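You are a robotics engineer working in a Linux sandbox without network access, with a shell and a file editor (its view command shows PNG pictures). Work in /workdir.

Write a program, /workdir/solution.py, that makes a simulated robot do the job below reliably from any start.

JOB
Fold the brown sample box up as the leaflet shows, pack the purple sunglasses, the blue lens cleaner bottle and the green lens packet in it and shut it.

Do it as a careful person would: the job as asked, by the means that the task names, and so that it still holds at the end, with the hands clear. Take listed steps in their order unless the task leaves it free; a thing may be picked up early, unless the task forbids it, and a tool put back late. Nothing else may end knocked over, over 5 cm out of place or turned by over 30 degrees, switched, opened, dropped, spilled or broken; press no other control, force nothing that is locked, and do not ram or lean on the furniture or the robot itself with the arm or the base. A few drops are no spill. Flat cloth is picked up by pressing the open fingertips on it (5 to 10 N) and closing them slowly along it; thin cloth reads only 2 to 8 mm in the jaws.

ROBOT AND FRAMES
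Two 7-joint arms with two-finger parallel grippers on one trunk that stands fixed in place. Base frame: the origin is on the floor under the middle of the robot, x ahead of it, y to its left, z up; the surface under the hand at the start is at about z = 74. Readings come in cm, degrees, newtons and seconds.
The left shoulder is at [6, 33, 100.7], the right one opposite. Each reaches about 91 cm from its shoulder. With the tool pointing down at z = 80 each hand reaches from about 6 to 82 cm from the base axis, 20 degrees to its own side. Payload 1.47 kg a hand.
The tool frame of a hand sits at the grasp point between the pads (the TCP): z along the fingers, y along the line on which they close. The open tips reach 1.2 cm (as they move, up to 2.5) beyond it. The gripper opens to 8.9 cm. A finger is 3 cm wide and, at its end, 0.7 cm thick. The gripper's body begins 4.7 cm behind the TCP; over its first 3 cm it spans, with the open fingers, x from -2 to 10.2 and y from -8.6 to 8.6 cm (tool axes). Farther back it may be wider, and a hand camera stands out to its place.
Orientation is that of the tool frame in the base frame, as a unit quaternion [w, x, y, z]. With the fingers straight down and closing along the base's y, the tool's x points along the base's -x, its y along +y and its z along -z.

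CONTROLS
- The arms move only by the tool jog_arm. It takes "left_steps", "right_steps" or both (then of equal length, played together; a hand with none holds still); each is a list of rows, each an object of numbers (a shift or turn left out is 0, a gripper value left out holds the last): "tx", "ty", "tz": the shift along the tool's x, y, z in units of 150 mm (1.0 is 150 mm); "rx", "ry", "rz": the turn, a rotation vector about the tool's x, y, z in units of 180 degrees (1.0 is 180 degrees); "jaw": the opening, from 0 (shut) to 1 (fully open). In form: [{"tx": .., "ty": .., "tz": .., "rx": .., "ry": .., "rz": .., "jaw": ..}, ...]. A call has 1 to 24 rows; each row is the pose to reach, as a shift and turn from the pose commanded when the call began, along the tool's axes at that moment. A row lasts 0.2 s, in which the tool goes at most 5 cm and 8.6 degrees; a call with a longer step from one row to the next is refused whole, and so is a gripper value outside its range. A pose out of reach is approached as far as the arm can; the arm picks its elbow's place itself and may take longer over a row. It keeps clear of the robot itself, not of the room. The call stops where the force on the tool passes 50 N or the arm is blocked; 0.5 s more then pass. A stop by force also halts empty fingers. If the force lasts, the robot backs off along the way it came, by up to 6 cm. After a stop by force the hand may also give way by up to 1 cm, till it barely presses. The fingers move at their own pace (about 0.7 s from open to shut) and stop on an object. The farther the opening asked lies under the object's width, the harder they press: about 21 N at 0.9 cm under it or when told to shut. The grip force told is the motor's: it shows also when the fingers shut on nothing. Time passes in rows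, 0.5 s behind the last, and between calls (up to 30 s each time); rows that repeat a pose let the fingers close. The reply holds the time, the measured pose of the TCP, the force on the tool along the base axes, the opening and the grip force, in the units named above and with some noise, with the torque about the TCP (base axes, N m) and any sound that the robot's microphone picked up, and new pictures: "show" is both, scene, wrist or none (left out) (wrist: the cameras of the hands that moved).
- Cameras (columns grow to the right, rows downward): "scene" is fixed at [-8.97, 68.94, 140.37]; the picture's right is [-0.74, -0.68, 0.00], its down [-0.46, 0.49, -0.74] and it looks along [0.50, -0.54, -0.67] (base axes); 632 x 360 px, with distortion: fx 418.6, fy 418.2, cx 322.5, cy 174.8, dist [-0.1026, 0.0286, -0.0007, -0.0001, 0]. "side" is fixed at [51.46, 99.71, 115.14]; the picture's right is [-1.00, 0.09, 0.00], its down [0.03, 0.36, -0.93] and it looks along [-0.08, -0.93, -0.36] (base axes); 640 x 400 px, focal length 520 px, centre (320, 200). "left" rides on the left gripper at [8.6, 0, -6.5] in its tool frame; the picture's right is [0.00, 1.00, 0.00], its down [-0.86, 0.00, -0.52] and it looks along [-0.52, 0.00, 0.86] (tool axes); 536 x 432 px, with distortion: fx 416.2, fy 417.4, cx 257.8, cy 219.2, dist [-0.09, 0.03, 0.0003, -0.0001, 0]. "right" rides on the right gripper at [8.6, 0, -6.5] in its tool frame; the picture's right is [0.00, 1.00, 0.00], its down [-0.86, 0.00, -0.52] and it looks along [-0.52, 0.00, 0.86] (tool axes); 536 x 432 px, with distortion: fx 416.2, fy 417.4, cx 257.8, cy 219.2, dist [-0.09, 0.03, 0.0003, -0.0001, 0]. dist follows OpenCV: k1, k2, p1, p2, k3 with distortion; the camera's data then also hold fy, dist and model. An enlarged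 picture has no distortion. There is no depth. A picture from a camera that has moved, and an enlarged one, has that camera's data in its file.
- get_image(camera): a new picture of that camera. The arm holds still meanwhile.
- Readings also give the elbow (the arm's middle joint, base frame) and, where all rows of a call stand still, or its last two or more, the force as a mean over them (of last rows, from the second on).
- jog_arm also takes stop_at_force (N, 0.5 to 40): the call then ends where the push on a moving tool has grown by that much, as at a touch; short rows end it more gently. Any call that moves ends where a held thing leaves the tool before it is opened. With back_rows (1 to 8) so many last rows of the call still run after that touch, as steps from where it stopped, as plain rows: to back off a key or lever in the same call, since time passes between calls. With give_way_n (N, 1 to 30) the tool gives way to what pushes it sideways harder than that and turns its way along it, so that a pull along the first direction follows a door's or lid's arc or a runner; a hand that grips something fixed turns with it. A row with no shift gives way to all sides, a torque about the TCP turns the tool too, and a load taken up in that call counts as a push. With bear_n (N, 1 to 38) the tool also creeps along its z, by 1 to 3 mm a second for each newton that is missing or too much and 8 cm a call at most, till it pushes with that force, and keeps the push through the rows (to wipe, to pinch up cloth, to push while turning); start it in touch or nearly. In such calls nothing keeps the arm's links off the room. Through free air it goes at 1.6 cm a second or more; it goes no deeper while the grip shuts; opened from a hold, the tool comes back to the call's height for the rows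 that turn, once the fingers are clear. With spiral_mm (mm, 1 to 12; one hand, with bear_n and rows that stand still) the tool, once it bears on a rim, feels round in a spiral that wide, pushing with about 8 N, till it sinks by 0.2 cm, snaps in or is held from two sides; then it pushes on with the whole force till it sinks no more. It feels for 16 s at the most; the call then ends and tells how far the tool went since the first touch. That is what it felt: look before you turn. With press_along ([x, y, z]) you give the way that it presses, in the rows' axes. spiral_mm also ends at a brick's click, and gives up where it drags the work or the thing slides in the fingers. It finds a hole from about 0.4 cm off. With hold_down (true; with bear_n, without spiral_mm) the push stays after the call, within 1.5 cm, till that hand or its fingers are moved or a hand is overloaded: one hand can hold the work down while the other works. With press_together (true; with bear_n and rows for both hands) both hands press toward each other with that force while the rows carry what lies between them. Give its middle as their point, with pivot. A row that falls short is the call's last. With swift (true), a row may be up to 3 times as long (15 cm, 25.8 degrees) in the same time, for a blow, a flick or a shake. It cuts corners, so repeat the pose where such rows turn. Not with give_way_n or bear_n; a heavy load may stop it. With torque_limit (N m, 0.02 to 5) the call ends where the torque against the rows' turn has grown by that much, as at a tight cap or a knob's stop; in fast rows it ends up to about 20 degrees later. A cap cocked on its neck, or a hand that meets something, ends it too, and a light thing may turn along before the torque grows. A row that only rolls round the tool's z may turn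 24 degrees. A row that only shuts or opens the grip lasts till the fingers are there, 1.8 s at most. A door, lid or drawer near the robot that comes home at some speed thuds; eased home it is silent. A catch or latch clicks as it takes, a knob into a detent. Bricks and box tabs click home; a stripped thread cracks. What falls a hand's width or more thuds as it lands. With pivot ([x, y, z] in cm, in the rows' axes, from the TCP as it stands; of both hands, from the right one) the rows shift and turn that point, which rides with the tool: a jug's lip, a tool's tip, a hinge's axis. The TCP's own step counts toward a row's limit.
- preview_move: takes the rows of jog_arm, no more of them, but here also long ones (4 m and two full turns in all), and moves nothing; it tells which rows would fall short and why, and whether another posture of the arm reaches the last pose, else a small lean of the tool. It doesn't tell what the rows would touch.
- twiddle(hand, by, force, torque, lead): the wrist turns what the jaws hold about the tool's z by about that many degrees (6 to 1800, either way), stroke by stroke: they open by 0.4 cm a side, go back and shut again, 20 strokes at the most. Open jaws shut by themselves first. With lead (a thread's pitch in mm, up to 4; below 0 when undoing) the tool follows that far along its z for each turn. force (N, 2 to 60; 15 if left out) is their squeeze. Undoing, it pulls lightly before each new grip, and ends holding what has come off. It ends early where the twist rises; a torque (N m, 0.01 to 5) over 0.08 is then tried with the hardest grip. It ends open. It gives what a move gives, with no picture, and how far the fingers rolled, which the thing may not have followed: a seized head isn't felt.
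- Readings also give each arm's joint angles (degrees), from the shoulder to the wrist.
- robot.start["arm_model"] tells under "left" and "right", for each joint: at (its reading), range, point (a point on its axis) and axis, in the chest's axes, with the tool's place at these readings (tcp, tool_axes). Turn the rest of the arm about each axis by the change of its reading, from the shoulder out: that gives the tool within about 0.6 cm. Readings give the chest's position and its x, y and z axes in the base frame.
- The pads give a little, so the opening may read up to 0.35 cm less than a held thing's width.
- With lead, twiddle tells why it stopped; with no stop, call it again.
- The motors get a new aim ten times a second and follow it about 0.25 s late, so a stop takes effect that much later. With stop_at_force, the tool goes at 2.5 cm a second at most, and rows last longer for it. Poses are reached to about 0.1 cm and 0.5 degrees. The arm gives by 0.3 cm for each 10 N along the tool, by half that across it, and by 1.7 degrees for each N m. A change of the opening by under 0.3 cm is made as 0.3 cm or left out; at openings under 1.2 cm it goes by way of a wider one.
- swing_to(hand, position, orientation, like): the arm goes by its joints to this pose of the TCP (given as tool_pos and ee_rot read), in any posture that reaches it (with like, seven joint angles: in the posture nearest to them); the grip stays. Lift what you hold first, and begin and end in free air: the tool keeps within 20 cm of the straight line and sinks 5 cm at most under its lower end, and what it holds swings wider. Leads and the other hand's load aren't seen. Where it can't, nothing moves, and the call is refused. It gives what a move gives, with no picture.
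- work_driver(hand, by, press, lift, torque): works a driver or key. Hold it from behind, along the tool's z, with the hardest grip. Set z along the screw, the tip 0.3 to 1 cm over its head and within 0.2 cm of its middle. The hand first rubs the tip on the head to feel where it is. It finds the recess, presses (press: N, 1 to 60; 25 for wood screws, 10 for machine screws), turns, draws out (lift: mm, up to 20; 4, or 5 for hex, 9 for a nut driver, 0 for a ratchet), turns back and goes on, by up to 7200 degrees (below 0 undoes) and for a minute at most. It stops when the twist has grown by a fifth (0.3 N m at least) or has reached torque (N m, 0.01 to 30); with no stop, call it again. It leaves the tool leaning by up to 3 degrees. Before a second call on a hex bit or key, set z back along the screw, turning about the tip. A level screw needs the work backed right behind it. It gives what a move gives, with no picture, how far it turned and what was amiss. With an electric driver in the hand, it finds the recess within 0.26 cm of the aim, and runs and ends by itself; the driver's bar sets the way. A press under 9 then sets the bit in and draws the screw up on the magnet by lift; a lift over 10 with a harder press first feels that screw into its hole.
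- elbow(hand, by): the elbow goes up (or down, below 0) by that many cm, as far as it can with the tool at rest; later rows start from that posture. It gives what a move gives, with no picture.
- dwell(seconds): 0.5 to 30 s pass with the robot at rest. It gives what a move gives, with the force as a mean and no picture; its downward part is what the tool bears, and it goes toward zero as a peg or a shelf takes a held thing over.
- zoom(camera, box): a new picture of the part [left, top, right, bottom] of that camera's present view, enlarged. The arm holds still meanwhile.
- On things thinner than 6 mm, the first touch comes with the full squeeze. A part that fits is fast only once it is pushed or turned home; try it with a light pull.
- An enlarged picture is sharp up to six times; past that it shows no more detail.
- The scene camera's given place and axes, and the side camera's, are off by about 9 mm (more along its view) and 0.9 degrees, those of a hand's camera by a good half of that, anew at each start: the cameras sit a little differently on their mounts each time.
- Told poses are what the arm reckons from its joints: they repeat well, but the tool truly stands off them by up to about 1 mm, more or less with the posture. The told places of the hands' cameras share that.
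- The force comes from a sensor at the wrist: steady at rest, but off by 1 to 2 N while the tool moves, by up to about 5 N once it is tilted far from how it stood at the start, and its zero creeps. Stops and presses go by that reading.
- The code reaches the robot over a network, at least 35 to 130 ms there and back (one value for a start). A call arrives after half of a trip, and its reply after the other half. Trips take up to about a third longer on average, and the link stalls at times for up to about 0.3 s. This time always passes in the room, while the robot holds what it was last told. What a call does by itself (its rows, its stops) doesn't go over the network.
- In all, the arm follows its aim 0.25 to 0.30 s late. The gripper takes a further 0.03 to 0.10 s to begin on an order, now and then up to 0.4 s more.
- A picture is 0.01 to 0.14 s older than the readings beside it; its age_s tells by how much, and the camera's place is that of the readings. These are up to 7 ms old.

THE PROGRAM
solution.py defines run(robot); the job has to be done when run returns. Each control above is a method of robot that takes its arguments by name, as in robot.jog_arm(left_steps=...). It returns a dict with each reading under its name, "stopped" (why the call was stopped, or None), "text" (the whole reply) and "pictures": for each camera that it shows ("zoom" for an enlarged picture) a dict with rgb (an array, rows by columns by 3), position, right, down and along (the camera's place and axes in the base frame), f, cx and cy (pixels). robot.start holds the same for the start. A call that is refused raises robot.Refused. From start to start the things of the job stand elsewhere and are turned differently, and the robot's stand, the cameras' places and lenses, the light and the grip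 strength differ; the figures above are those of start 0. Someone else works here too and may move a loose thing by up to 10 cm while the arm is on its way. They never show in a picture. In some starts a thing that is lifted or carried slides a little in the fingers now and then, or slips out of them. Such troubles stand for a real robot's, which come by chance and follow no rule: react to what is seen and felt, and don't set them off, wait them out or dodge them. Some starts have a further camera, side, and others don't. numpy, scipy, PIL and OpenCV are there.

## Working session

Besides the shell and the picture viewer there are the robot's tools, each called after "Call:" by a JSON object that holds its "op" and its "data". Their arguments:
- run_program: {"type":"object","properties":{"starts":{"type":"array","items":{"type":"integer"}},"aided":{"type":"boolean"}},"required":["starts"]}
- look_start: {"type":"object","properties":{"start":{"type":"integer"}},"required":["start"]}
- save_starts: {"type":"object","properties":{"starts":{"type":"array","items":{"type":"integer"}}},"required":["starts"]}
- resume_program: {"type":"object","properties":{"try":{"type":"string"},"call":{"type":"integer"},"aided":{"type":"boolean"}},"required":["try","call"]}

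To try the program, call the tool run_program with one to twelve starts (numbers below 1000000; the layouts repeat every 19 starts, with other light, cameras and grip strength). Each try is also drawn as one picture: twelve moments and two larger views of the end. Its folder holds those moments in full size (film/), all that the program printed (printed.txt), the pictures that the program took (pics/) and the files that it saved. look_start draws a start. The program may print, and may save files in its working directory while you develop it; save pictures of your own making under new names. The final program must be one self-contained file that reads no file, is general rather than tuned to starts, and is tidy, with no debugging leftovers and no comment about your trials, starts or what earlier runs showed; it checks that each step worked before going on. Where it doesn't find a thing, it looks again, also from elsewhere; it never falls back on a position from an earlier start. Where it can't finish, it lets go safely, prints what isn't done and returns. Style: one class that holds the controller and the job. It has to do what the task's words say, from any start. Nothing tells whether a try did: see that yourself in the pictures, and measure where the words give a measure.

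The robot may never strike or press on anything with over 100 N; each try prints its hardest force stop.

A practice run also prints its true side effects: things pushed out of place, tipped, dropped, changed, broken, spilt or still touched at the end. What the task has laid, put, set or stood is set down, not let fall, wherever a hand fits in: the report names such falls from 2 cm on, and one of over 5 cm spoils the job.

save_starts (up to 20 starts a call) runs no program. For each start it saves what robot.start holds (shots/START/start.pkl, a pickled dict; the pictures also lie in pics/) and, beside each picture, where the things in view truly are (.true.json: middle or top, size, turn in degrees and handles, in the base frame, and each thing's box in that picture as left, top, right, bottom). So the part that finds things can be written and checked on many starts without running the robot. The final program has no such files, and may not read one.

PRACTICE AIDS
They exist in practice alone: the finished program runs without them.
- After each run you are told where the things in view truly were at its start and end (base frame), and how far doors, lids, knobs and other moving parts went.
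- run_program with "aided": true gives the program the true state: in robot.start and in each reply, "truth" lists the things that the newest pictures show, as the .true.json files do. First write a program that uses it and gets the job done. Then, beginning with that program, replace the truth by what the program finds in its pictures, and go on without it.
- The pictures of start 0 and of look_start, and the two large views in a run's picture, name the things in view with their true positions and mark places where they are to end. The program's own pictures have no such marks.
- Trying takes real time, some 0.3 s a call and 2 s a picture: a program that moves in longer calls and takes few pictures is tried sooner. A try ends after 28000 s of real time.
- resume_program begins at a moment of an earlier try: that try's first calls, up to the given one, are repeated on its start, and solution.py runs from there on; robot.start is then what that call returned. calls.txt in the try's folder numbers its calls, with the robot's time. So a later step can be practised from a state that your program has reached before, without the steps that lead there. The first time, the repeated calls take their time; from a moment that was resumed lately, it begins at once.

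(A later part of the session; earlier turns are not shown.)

```bash
cd /workdir && ls . src dev tools && cat src/a_head.py src/b_model.py src/c_motion.py
```

```text
.:
__pycache__
dev
pics
runs
shots
solution.py
src
start0
tmp
tools

dev:
close.py
e1.py
e10.py
e11.py
e12.py
e13.py
e14.py
e15.py
e16.py
e2.py
e3.py
e4.py
e5.py
e6.py
e7.py
e8.py
e9.py
lib.py
lid.py
model.py
prim.py

src:
a_head.py
b_model.py
c_motion.py
d_vision.py
dbg.py
e_place.py
f_tray.py
k_note.py
t1.py
t2.py

tools:
b.sh
kin.py
mk.sh
mock.py
mock2.py
mont.py
off.py
pics.py
rect.py
show.py
topview.py
"""Fold the sample box, pack the sunglasses, the bottle and the packet, and shut the lid.

Lengths are in cm and angles in degrees. The box frame has its origin on the table under the
middle of the box's floor, X toward the right side wall, Y toward the lid and Z up.
A pose is (position, rotation, jaw opening); None keeps the value last commanded.
"""
import re

import cv2
import numpy as np
from scipy.spatial.transform import Rotation

X, Y, Z = np.eye(3)
HANDS = ('left', 'right')
SIDE_OF = {'left': -1, 'right': 1}
OTHER = {'left': 'right', 'right': 'left'}
FULL_OPEN = 8.88
TABLE_HEIGHT = 74.0


def vec(*values):
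    return np.array(values, float)


def sin(angle):
    return np.sin(np.radians(angle))


def cos(angle):
    return np.cos(np.radians(angle))


def unit(v):
    return v / np.linalg.norm(v)


def wrap(angle, period=360):
    return (angle + period / 2) % period - period / 2


def turn(axis, angle):
    return Rotation.from_rotvec(unit(axis) * np.radians(angle)).as_matrix()


def tool(along, camera):
    """Tool axes with the fingers pointing along one direction and the camera toward another."""
    z = unit(along)
    x = unit(camera - z * (camera @ z))
    return np.stack([x, np.cross(z, x), z], 1)


def down(camera, toward=None, lean=0):
    """Tool axes for fingers that point down, with the hand leaning toward a direction."""
    upright = tool(-Z, camera)
    return turn(np.cross(Z, toward), lean) @ upright if lean else upright


def reach(opening):
    """How far the fingertips stand beyond the TCP."""
    return float(np.interp(opening, [0, 0.81, 1.79, 3.61, 5.29, 7.08, FULL_OPEN],
                           [2.48, 2.54, 2.56, 2.48, 2.27, 1.89, 1.22]))


def tip(rotation, direction, opening=0):
    """The corner or edge of the fingertips, in tool axes, that stands out most in a direction."""
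    x, y, _ = np.sign(np.round(direction @ rotation, 1))
    return vec(1.5 * x, (opening / 2 + 0.6) * y, reach(opening))


def girth(rotation, direction):
    """How far the shut fingers stand out from their axis in a direction."""
    x, y, _ = np.abs(direction @ rotation)
    return max(1.5 * x + 0.6 * y, 0.75 * x + 1.28 * y)


def mirrored(*points):
    return list(points) + [(-x, y) for x, y in points[::-1]]


def blank():
    """The flat blank: {panel: (parent, a point of its crease, direction away from it, outline)}."""
    panels = {
        'floor': (None, (0, 0), (0, 1), mirrored((9.12, -7.4), (9.12, 7.4))),
        'front': ('floor', (0, -7.4), (0, -1), mirrored((9.2, -7.4), (9.2, -11.93))),
        'rim': ('front', (0, -11.93), (0, -1), mirrored((8.8, -11.93), (8.8, -12.63))),
        'inner': ('rim', (0, -12.63), (0, -1), mirrored((8.83, -12.63), (8.58, -17.1))),
        'back': ('floor', (0, 7.4), (0, 1), mirrored((9.2, 7.4), (9.2, 11.92))),
        'lid': ('back', (0, 11.92), (0, 1), mirrored((8.7, 11.92), (8.7, 25.69))),
        'flap': ('lid', (0, 25.69), (0, 1), mirrored((8.2, 25.69), (7.05, 29.35)))}
    side = [(9.12, -7.1), (13.65, -7.1), (13.65, 7.1), (9.12, 7.1)]
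    wing = [(8.7, 12.4), (10.0, 12.9), (11.3, 14.5), (12.36, 16.55), (12.36, 23.7), (8.7, 25.0)]
    for hand, sx in SIDE_OF.items():
        panels[f'{hand} side'] = ('floor', (9.12 * sx, 0), (sx, 0), [(x * sx, y) for x, y in side])
        panels[f'{hand} wing'] = ('lid', (8.7 * sx, 0), (sx, 0), [(x * sx, y) for x, y in wing])
        for end, sy, length in (('front', -1, 13.0), ('back', 1, 12.27)):
            ear = [(9.42, 7.1), (13.45, 7.1), (13.45, length - 1.9), (12.42, length), (9.42, length)]
            panels[f'{hand} {end} ear'] = (f'{hand} side', (0, 7.1 * sy), (0, sy), [(x * sx, y * sy) for x, y in ear])
    return panels


PANELS = blank()
CARD = 0.3
CARD_TINT = vec(0.45, 0.23)


def along_outline(outline, spacing=0.5):
    """Points along a panel's edges, clear of its corners, and the edges' directions there."""
    points, directions = [], []
    for start, end in zip(outline, outline[1:] + outline[:1]):
        start, edge = vec(*start, 0), vec(*end, 0) - vec(*start, 0)
        length = np.linalg.norm(edge)
        for distance in np.arange(0.4, length - 0.35, spacing):
            points.append(start + edge * distance / length)
            directions.append(edge / length)
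    return np.array(points), np.array(directions)


EDGES = {name: along_outline(panel[3]) for name, panel in PANELS.items()}


def fold(box):
    """For each panel the rotation and shift that take it from the flat blank into the room."""
    placed = {}
    for name, (parent, point, outward, _) in PANELS.items():
        if parent is None:
            placed[name] = turn(Z, box['yaw']), vec(box['x'], box['y'], box['z'])
        else:
            rotation, shift = placed[parent]
            crease, bend = vec(*point, CARD / 2), turn(np.cross(vec(*outward, 0), Z), box[name])
            placed[name] = rotation @ bend, shift + rotation @ (crease - bend @ crease)
    return placed


def corners(box):
    """For each panel the corners of both of its faces in the room."""
    return {name: np.array([(x, y, z) for z in (0, CARD) for x, y in PANELS[name][3]]) @ rotation.T + shift
            for name, (rotation, shift) in fold(box).items()}


def draw(shape, polygons):
    """A mask of the convex hulls of these sets of pixel positions."""
    mask = np.zeros(shape, np.uint8)
    for polygon in polygons:
        hull = cv2.convexHull(np.round(np.clip(polygon, -4000, 4000) * 16).astype(np.int32))
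        cv2.fillConvexPoly(mask, hull, 1, shift=4)
    return mask


def sample(image, pixels):
    """The image at a two-dimensional array of pixel positions; zero outside of it."""
    pixels = np.clip(pixels, -9, 9999).astype(np.float32)
    return cv2.remap(image, pixels[..., 0], pixels[..., 1], cv2.INTER_LINEAR)


def tint(rgb):
    """Red over blue and red over green, as logarithms, which shade and exposure leave alone."""
    red, green, blue = np.moveaxis(np.log(cv2.GaussianBlur(rgb, (0, 0), 1.0) + 2), -1, 0)
    return np.stack([red - blue, red - green], -1)


CELL = 0.5
GRID = np.stack(np.meshgrid(np.arange(5, 95, CELL), np.arange(-40, 75, CELL), [0.0], indexing='ij'), -1)[:, :, 0]


class BoxJob:
    """The controller of both arms and the job itself."""

    def __init__(self, robot):
        self.robot = robot
        self.state = dict(robot.start)
        self.arms = robot.start.get('arm_model')
        self.aim = {hand: self.measured(hand) for hand in HANDS}
        self.box = dict(x=0.0, y=0.0, z=TABLE_HEIGHT, yaw=-90.0, **dict.fromkeys(PANELS, 0.0))
        self.mount = {hand: np.zeros(6) for hand in HANDS}
        self.table_tint = {}
        self.table_edge = None
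        self.locked = set()
        self.clicks = 0

    # ---------------------------------------------------------------- arms

    def call(self, control, **arguments):
        reply = getattr(self.robot, control)(**arguments)
        self.state.update(reply)
        for line in reply['text'].splitlines():
            if line.startswith('heard'):
                self.clicks += line.count('click')
        return reply

    def measured(self, hand):
        w, x, y, z = self.state[hand + '_ee_rot']
        return vec(*self.state[hand + '_tool_pos']), Rotation.from_quat([x, y, z, w]).as_matrix()

    def opening(self, hand):
        return self.state[hand + '_width']

    def force(self, hand):
        return vec(*self.state[hand + '_contact_force'])

    def settle(self, *hands):
        """Count later moves from where the hands truly are."""
        for hand in hands:
            self.aim[hand] = self.measured(hand)

    def wait(self, seconds):
        self.call('dwell', seconds=seconds)

    def kinematics(self, hand, joints):
        """The tool's place and axes, and the Jacobian per degree, at these joint angles."""
        arm = self.arms[hand]
        rotation, shift = np.eye(3), np.zeros(3)
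        points, axes = [], []
        for point, axis, at, angle in zip(arm['point'], arm['axis'], arm['at'], joints):
            points.append(rotation @ point + shift)
            axes.append(rotation @ axis)
            joint = turn(vec(*axis), angle - at)
            shift = shift + rotation @ (point - joint @ point)
            rotation = rotation @ joint
        tcp = rotation @ arm['tcp'] + shift
        jacobian = np.radians(np.vstack([np.cross(axes, tcp - points).T, 20 * np.transpose(axes)]))
        return tcp + self.state['chest position'], rotation @ np.transpose(arm['tool_axes']), jacobian

    def posture(self, hand, position, rotation):
        """Joint angles for a pose with the elbow straight above the line from shoulder to wrist."""
        arm = self.arms[hand]
        low, high = np.transpose(arm['range'])
        wrist = position - 25 * rotation[:, 2] - arm['point'][0] - self.state['chest position']
        heading = np.degrees(np.arctan2(wrist[1], wrist[0])) * arm['axis'][0][2]
        found = []
        for roll in (-120, 0, 120):
            joints = vec(heading, 10, 0, 120, 0, 50, roll)
            for _ in range(60):
                tcp, axes, jacobian = self.kinematics(hand, joints)
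                error = np.r_[position - tcp, 20 * Rotation.from_matrix(rotation @ axes.T).as_rotvec()]
                if np.abs(error).max() < 0.01:
                    break
                jacobian[:, 2] = 0
                change = jacobian.T @ np.linalg.solve(jacobian @ jacobian.T + 1e-3 * np.eye(6), error)
                joints = np.clip(joints + change * min(1, 15 / np.abs(change).max()), low, high)
            found.append((100 * np.abs(error).max() + abs(joints[4]) + 0.1 * abs(joints[6]), joints.tolist()))
        return min(found)[1]

    def swing(self, hand, pose):
        """Go through free air by the joints, into a well-behaved posture."""
        position, rotation, opening = pose
        x, y, z, w = Rotation.from_matrix(rotation).as_quat().tolist()
        reply = self.call('swing_to', hand=hand, position=position.tolist(), orientation=[w, x, y, z],
                          like=self.posture(hand, position, rotation))
        self.settle(hand)
        if reply['stopped']:
            raise RuntimeError(f'the {hand} arm was stopped on its way')
        if opening is not None and abs(opening - self.opening(hand)) > 0.3:
            self.move({hand: [(None, None, opening)]})

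    def rows(self, paths, step):
        """Cut the hands' paths, which are played together, into steps that fit in a row."""
        rows = {hand: [] for hand in paths}
        last = dict(self.aim)
        for index in range(max(map(len, paths.values()))):
            legs, count = {}, 1
            for hand, path in paths.items():
                position, rotation, opening = path[min(index, len(path) - 1)]
                shift = np.zeros(3) if position is None else position - last[hand][0]
                twist = np.zeros(3) if rotation is None else Rotation.from_matrix(last[hand][1].T @ rotation).as_rotvec()
                legs[hand] = shift, twist, opening
                count = max(count, np.linalg.norm(shift) / step, np.degrees(np.linalg.norm(twist)) / 7.5)
            count = int(np.ceil(count - 1e-6))
            for hand, (shift, twist, opening) in legs.items():
                position, rotation = last[hand]
                for part in np.arange(1, count + 1) / count:
                    last[hand] = position + shift * part, rotation @ Rotation.from_rotvec(twist * part).as_matrix()
                    rows[hand].append((*last[hand], opening))
        return rows

    def steps(self, hand, rows):
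        """Rows in the form that jog_arm takes."""
        origin, axes = self.aim[hand]
        steps = []
        for position, rotation, opening in rows:
            values = np.r_[axes.T @ (position - origin) / 15, Rotation.from_matrix(axes.T @ rotation).as_rotvec() / np.pi]
            steps.append(dict(zip(('tx', 'ty', 'tz', 'rx', 'ry', 'rz'), values.tolist())))
            if opening is not None:
                steps[-1]['jaw'] = float(np.clip(opening / FULL_OPEN, 0, 1))
        return steps

    def move(self, paths, step=4.0, carrying=False, **options):
        """Play {hand: poses}. Returns why the robot stopped early, or None.

        Card that springs off a finger stops the robot like a dropped thing; unless carrying, it goes on.
        """
        rows = self.rows(paths, step)
        done, total, restarts = 0, len(next(iter(rows.values()))), 0
        while done < total:
            reply = self.call('jog_arm', **options,
                              **{hand + '_steps': self.steps(hand, rows[hand][done:done + 24]) for hand in rows})
            stopped = reply['stopped']
            if not (stopped or 'bear_n' in options or 'short' in reply['text']):
                self.aim.update({hand: rows[hand][:done + 24][-1][:2] for hand in rows})
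                done += 24
                continue
            self.settle(*rows)
            row = re.search(r'row (\d+)', stopped or '')
            if row and 'held thing' in stopped and not carrying and restarts < 3:
                done, restarts = done + int(row.group(1)) - 1, restarts + 1
            elif stopped:
                return stopped
            else:
                done += 24
            if done < total:
                lead = self.rows({hand: [rows[hand][done]] for hand in rows}, step)
                rows = {hand: lead[hand] + rows[hand][done + 1:] for hand in rows}
                done, total = 0, len(next(iter(rows.values())))
        return None

    def go(self, hand, *poses, **options):
        return self.move({hand: poses}, **options)

    def frame(self):
        """The origin and axes of the box frame."""
        return vec(self.box['x'], self.box['y'], self.box['z']), turn(Z, self.box['yaw'])

    def pose(self, point, rotation, offset=None, opening=0):
        """The pose that brings a point of the tool, by default the tips' middle, to a point of the box frame."""
        origin, axes = self.frame()
        offset = reach(opening) * Z if offset is None else offset
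        return origin + axes @ (point - rotation @ offset), axes @ rotation, opening

    def touch(self, hand, pose, force=2.5):
        """Move gently toward a pose until something is felt. Returns how far short of it the hand stopped."""
        self.settle(hand)
        self.go(hand, pose, step=0.3, stop_at_force=force)
        return float(np.linalg.norm(self.measured(hand)[0] - pose[0]))

    def felt(self, hand, zero):
        """The force on a hand in the box frame, less an earlier reading."""
        return self.frame()[1].T @ (self.force(hand) - zero)

    def bear(self, hand, force, shift=0):
        """Press straight down with this force and keep pressing until the hand is moved again."""
        position, rotation = self.aim[hand]
        self.go(hand, *[(position + shift, None, None)] * 4, bear_n=force, hold_down=True, press_along=(-rotation[2]).tolist())

    def lift(self, *hands, by=9):
        self.move({hand: [(self.measured(hand)[0] + Z * height, None, None) for height in (0.3, by)] for hand in hands})
        self.settle(*hands)
```

```bash
cd /workdir && cat src/d_vision.py src/e_place.py
```

```text
    # ---------------------------------------------------------------- eyes

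    def look(self, hand):
        """A picture from a hand's camera, undistorted, with masks of card and of bare table."""
        picture = self.call('get_image', camera=hand)['pictures'][hand]
        lens = np.array([[picture['f'], 0, picture['cx']], [0, picture.get('fy', picture['f']), picture['cy']], [0, 0, 1]])
        rgb = picture['rgb'].astype(np.float32)
        if picture.get('dist') is not None:
            rgb = cv2.undistort(rgb, lens, vec(*picture['dist']))
        tints = tint(rgb)
        lit = cv2.blur(rgb.max(2), (3, 3)) > 62
        if hand not in self.table_tint:
            self.table_tint[hand] = self.commonest_tint(tints[lit])
        tints -= self.table_tint[hand]
        brown = tints @ CARD_TINT / (CARD_TINT @ CARD_TINT)
        other = np.abs(tints @ unit(vec(-CARD_TINT[1], CARD_TINT[0])))
        card = lit & (brown > 0.5) & (brown < 2) & (other < 0.15)
        table = lit & (np.abs(brown - 0.1) < 0.35) & (other < 0.035)
        if table.any():
            table &= rgb[..., 1] < min(245, 1.4 * np.median(rgb[table, 1]))
        return dict(hand=hand, lens=lens, rgb=rgb, tints=tints, position=vec(*picture['position']),
                    axes=np.array([picture['right'], picture['down'], picture['along']]).T,
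                    lit=lit.astype(np.float32), card=card.astype(np.float32), table=table.astype(np.float32))

    @staticmethod
    def commonest_tint(tints):
        """The table's tint: the commonest one in the less brown half of a wide view."""
        tints = tints[tints[:, 0] <= np.median(tints[:, 0]) + 0.05]
        counts, first, second = np.histogram2d(*tints.T, bins=120, range=[(-0.6, 0.6)] * 2)
        i, j = np.unravel_index(cv2.GaussianBlur(counts, (0, 0), 1.2).argmax(), counts.shape)
        return vec(first[i], second[j]) + 0.005

    def camera(self, view):
        """The place and axes of a view's camera, corrected for how it sits on its mount."""
        mount = self.mount[view['hand']]
        return (view['position'] + view['axes'] @ mount[:3],
                view['axes'] @ Rotation.from_rotvec(mount[3:], degrees=True).as_matrix())

    def project(self, view, points):
        position, axes = self.camera(view)
        local = (points - position) @ axes @ view['lens'].T
        return local[..., :2] / np.maximum(local[..., 2:], 0.5)

    def silhouette(self, view, box, scale=1):
        panels = list(corners(box).values())
        pixels = (self.project(view, np.concatenate(panels)) + 0.5) / scale - 0.5
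        shape = tuple(size // scale for size in view['card'].shape)
        return draw(shape, np.split(pixels, np.cumsum([len(panel) for panel in panels])[:-1]))

    def overlap(self, views, box):
        """How much card, less bare table, the views show where the box is supposed to be."""
        total = 0
        for view in views:
            if 'coarse' not in view:
                rows, columns = view['card'].shape
                view['coarse'] = cv2.resize(view['card'] - view['table'], (columns // 4, rows // 4),
                                            interpolation=cv2.INTER_AREA)
            total += float((self.silhouette(view, box, 4) * view['coarse']).sum())
        return total

    def align(self, views, box, strides):
        """Climb to the best overlap by changing the given values, in ever smaller strides."""
        best = self.overlap(views, box)
        for part in (1, 0.5, 0.25):
            for _ in range(12):
                before = best
                for key, stride in strides.items():
                    for change in (stride * part, -stride * part):
                        trial = {**box, key: box[key] + change}
                        score = self.overlap(views, trial)
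                        if score > best + 3:
                            box, best = trial, score
                            break
                if best == before:
                    break
        return box, best

    def outline(self, view):
        """Points of the card that should stand out against the table, with their outward normals."""
        mask = self.silhouette(view, self.box).astype(np.float32)
        names, points, pixels, normals = [], [], [], []
        for name, (rotation, shift) in fold(self.box).items():
            flat, directions = EDGES[name]
            faces = np.array([flat, flat + CARD * Z])
            seen = self.project(view, faces @ rotation.T + shift)
            run = self.project(view, (flat + 0.1 * directions) @ rotation.T + shift) - seen[0]
            across = run[:, ::-1] * (1, -1) / (np.linalg.norm(run, axis=1, keepdims=True) + 1e-9)
            for normal in (across, -across):
                outer = (seen * normal).sum(2).argmax(0), np.arange(len(flat))
                probe = sample(mask, seen[outer][:, None] + normal[:, None] * vec(-5, -2, 2, 4, 7)[:, None])
                keep = (probe[:, :2].min(1) > 0.5) & (probe[:, 2:].max(1) < 0.5)
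                keep &= ((seen[outer] > 8) & (seen[outer] < vec(*mask.shape[::-1]) - 8)).all(1)
                names += [name] * int(keep.sum())
                points.append(faces[outer][keep])
                pixels.append(seen[outer][keep])
                normals.append(normal[keep])
        return np.array(names), np.concatenate(points), np.concatenate(pixels), np.concatenate(normals)

    def match_edges(self, view, search):
        """Look across the expected outline for the step from card to table, this many pixels each way."""
        names, points, pixels, normals = self.outline(view)
        if not len(names):
            return None
        offsets = np.arange(-search - 6, search + 7)
        lines = pixels[:, None] + normals[:, None] * offsets[:, None]
        card, table, rgb = (sample(view[key], lines) for key in ('card', 'table', 'rgb'))
        middles, rows = np.arange(6, len(offsets) - 6), np.arange(len(names))[:, None]
        inside = card[:, middles[:, None] - np.arange(1, 6)].mean(2)
        outside = table[:, middles[:, None] + np.arange(1, 6)].mean(2)
        quality = np.minimum(inside, outside)
        best = (inside + outside - 0.3 * np.abs(offsets[middles]) / search).argmax(1)
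        window = rgb[rows, middles[best][:, None] + np.arange(-5, 6)]
        chroma = window[..., 0] - window[..., 2] * (window[:, -2:, 0].sum(1) / (window[:, -2:, 2].sum(1) + 1))[:, None]
        covered = np.clip(chroma / np.maximum(chroma[:, :3].mean(1, keepdims=True), 1), 0, 1)
        shift = offsets[middles][best] + covered[:, 3:9].sum(1) - 2.5
        found = quality[rows[:, 0], best] > 0.65
        wrong = ~found & ((table[:, 6 + search - 3] > 0.5) | (card[:, 6 + search + 4] > 0.5) & (table.max(1) > 0.5))
        return dict(view=view, names=names[found], points=points[found], normals=normals[found],
                    targets=(pixels + normals * shift[:, None])[found], wrong=names[wrong])

    def misses(self, matches):
        """How many pixels each matched edge point is from where the model has it."""
        placed = fold(self.box)
        errors = []
        for match in matches:
            points = np.zeros_like(match['points'])
            for name in set(match['names']):
                chosen = match['names'] == name
                points[chosen] = match['points'][chosen] @ placed[name][0].T + placed[name][1]
            errors.append(((self.project(match['view'], points) - match['targets']) * match['normals']).sum(1))
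        return np.concatenate(errors)

    def fit(self, views, spread, searches=(14, 6, 3), calibrate=False):
        """Fit the values named in spread, which tells how far off each may be, to the card's edges.

        With calibrate, the cameras' mounts are fitted too. Returns the share of edges that agree.
        """
        hands = sorted({view['hand'] for view in views}) if calibrate else []
        prior = vec(*[self.box[key] for key in spread], *[0] * 6 * len(hands))
        sigma = vec(*spread.values(), *[0.5, 0.5, 0.5, 0.6, 0.6, 0.6] * len(hands))
        values = np.concatenate([prior[:len(spread)], *[self.mount[hand] for hand in hands]])

        def errors(trial):
            self.box.update(zip(spread, trial.tolist()))
            self.mount.update(zip(hands, trial[len(spread):].reshape(-1, 6)))
            return self.misses(matches)

        for search in searches:
            matches = [match for match in (self.match_edges(view, search) for view in views) if match]
            if sum(len(match['names']) for match in matches) < 12:
                return 0.0
            for _ in range(3):
                now = errors(values)
                slopes = np.array([(errors(values + nudge) - now) * 100 for nudge in np.diag(sigma / 100)]).T
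                weights = 0.5 / (1 + (now / (0.4 * search)) ** 2)
                values = values - sigma * np.linalg.solve(slopes.T @ (slopes * weights[:, None]) + np.eye(len(values)),
                                                          slopes.T @ (now * weights) + (values - prior) / sigma)
            now = errors(values)
        return float((np.abs(now) < 2.5).sum() / (len(now) + sum(len(match['wrong']) for match in matches)))

    def top_view(self, views, key):
        """Where on the table's plane any of the views has this mask set."""
        return np.max([sample(view[key], self.project(view, GRID + Z * self.box['z'])) for view in views], 0) > 0.5

    def covered(self, views):
        """The share of card among the card and bare table that the views show where the box should be."""
        masks = [self.silhouette(view, self.box) > 0 for view in views]
        card, table = (sum(float(view[key][mask].sum()) for view, mask in zip(views, masks)) for key in ('card', 'table'))
        return card / (card + table + 1)

    def track(self, views, fresh=()):
        """Find the box near where it was, and the panels named as fresh at whatever angle they stand."""
        before = self.box
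        loose = [name for name in PANELS if name in fresh or before[name] and name not in self.locked]
        for stride in (0.5, 4):
            box, _ = self.align(views, before, dict(x=stride, y=stride, yaw=2 * stride))
            for name in fresh:
                box = max(({**box, name: angle} for angle in range(0, 131, 10)),
                          key=lambda trial: self.overlap(views, trial) - 0.1 * abs(trial[name] - before[name]))
            self.box = dict(self.align(views, box, dict(x=0.5, y=0.5, yaw=1, **dict.fromkeys(loose, 8)))[0])
            if self.fit(views, dict(x=1, y=1, yaw=2, **dict.fromkeys(loose, 8))) > 0.75:
                return True
        self.box = before
        return False

    def inspect(self, *fresh):
        """Look at the box from above with both hands, and from farther off if it is not where it was."""
        for point in (vec(13, 4, 24), vec(22, 4, 38), vec(17, -2, 34)):
            self.move({hand: [self.pose(point * (sx, 1, 1), down(sx * X), opening=FULL_OPEN)] for hand, sx in SIDE_OF.items()})
            self.settle(*HANDS)
            if self.track([self.look(hand) for hand in HANDS], fresh):
                return
        raise RuntimeError('the box was lost from sight')

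    # ---------------------------------------------------------------- laying the blank out

    def find_blank(self, views):
        """Find the flat blank, wherever it lies and however it is turned."""
        card = cv2.erode(self.top_view(views, 'card').astype(np.uint8), np.ones((15, 15), np.uint8))
        count, _, stats, middles = cv2.connectedComponentsWithStats(card)
        if count < 2:
            return False
        column, row = middles[1 + stats[1:, cv2.CC_STAT_AREA].argmax()]
        middle = GRID[int(row), int(column)]
        trials = []
        for yaw in range(-270, 90, 30):
            x, y, _ = middle - turn(Z, yaw) @ (5 * Y)
            trials.append(self.align(views, {**self.box, 'x': x, 'y': y, 'yaw': yaw}, dict(x=2, y=2, yaw=10)))
        self.box = max(trials, key=lambda trial: trial[1])[0]
        self.box['yaw'] = wrap(self.box['yaw'] + 90) - 90
        return self.fit(views, dict(x=2, y=2, yaw=5), (20, 12, 6, 3), calibrate=True) > 0.8

    def survey(self):
        """Look over the whole table from both sides and find the blank. Returns the views."""
        for x, inward in ((45, 0), (50, 10), (40, 15)):
            self.swing('left', (vec(x, 52 - inward, self.box['z'] + 42), down(Y), FULL_OPEN))
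            self.swing('right', (vec(45, inward - 25, self.box['z'] + 42), down(-Y), FULL_OPEN))
            views = [self.look(hand) for hand in HANDS]
            if self.find_blank(views):
                return views
        raise RuntimeError('the flat box was not found')

    def obstacles(self, views):
        """Find the table's front edge. Returns the cells of the table that are taken by other things."""
        bare = self.top_view(views, 'table')
        own = draw(bare.shape, [(panel[:, 1::-1] - GRID[0, 0, 1::-1]) / CELL for panel in corners(self.box).values()])
        own = cv2.dilate(own, np.ones((5, 5), np.uint8)) > 0
        others = self.top_view(views, 'lit') & ~bare & ~own
        votes = (bare.astype(float) - (~bare & ~own))[:, np.abs(GRID[0, :, 1] - 20) < 30].sum(1)
        self.table_edge = float(GRID[np.cumsum(votes)[:int(45 / CELL)].argmin(), 0, 0] + CELL / 2)
        others &= GRID[..., 0] > self.table_edge + 1.5
        return cv2.morphologyEx(others.astype(np.uint8), cv2.MORPH_OPEN, np.ones((3, 3), np.uint8)) > 0

    def work_place(self, taken):
        """Where the blank is folded: beside the tray, its front over the table's edge, its lid to the back."""
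        beside = taken & (GRID[..., 0] < self.table_edge + 43) & (GRID[..., 1] < self.box['y'] - 3)
        return vec(self.table_edge + 14.6, GRID[beside][:, 1].max(initial=-3) + 18, -90)

    def drag_path(self, taken, goal):
        """Poses (x, y, yaw) that take the blank to the goal by the shortest way that is clear."""
        room = cv2.distanceTransform((~taken & (GRID[..., 0] > self.table_edge - 7)).astype(np.uint8), cv2.DIST_L2, 5) * CELL
        outline = np.concatenate([points[::2] for points, _ in EDGES.values()]) @ (1, 1j, 0)
        start = vec(self.box['x'], self.box['y'], self.box['yaw'])

        def cost(path):
            points = path[:, :1] + 1j * path[:, 1:2] + outline * np.exp(1j * np.radians(path[:, 2:]))
            cells = (np.stack([points.imag, points.real], -1) - GRID[0, 0, 1::-1]) / CELL
            gaps = sample(room, np.clip(cells, 0, vec(*room.shape[::-1]) - 1)).min(1)
            steps = np.linalg.norm(np.diff(path * (1, 1, 0.2), axis=0), axis=1)
            return float(steps @ (1 + 5 * np.maximum(2.2 - gaps[1:], 0) ** 2) + 300 * max(min(gaps[0], 1.2) - gaps.min(), 0))

        vias = [(start + goal) / 2] + [start + (goal - start) * (along, along, turned) + (dx, dy, 0)
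                                       for along in (0, 0.5, 1) for turned in (0, 0.5, 1)
                                       for dx in (-4, 0, 4) for dy in (0, 3, 6, 10, 14)]
        return min((np.vstack([np.linspace(start, via, 13), np.linspace(via, goal, 13)[1:]]) for via in vias), key=cost)

    def drag(self, path):
        """Slide the blank along the path under two pressing fingers. Returns without moving it if it has gone."""
        path = path[np.abs(path[:, 2] - path[0, 2]) <= 56]
        middle = (path[0, 2] + path[-1, 2]) / 2

        def finger(hand, place, height):
            outward = -SIDE_OF[hand] * Y
            rotation = down(outward, outward, 18)
            point = vec(*place[:2], self.box['z'] + CARD + height) + 11.5 * turn(Z, place[2] - middle) @ outward
            return point - rotation @ tip(rotation, -Z), rotation, 0

        self.move({hand: [finger(hand, path[0], 14), finger(hand, path[0], 2.5)] for hand in HANDS})
        if self.covered([self.look(hand) for hand in HANDS]) > 0.93:
            felt = [self.touch(hand, finger(hand, path[0], -1.5)) - 1.5 for hand in HANDS]
            lag = path[-1] - path[0]
            lag *= 0.08 + 0.4 / np.linalg.norm(lag * (1, 1, 0.2))
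            self.move({hand: [finger(hand, place, height - 0.9) for place in [path[0], *path[::2], path[-1] + lag]]
                       for hand, height in zip(HANDS, felt)}, step=1.5)
            self.note('dragged')
        self.lift(*HANDS, by=14)

    def lay_out(self):
        """Bring the blank to the work place, and learn there how the cameras sit on the hands."""
        for _ in range(7):
            views = self.survey()
            taken = self.obstacles(views)
            goal = self.work_place(taken)
            miss = vec(self.box['x'], self.box['y'], self.box['yaw']) - goal
            self.note('miss', miss, goal)
            if abs(miss[0]) < 0.8 and -1 < miss[1] < 2.5 and abs(miss[2]) < 3:
                for point, camera in ((vec(12, 12, 27), vec(0.26, 0.97, 0)), (vec(13, 3, 24), X)):
                    self.move({hand: [self.pose(point * (sx, 1, 1), down(camera * (sx, 1, 1)), opening=FULL_OPEN)]
                               for hand, sx in SIDE_OF.items()})
                    views += [self.look(hand) for hand in HANDS]
                if self.fit(views, dict(x=1, y=1, yaw=2), (20, 10, 5, 3), calibrate=True) > 0.8:
                    self.obstacles(views[:2])
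                    return
            else:
                self.drag(self.drag_path(taken, goal))
        raise RuntimeError('the flat box could not be laid out for folding')
```

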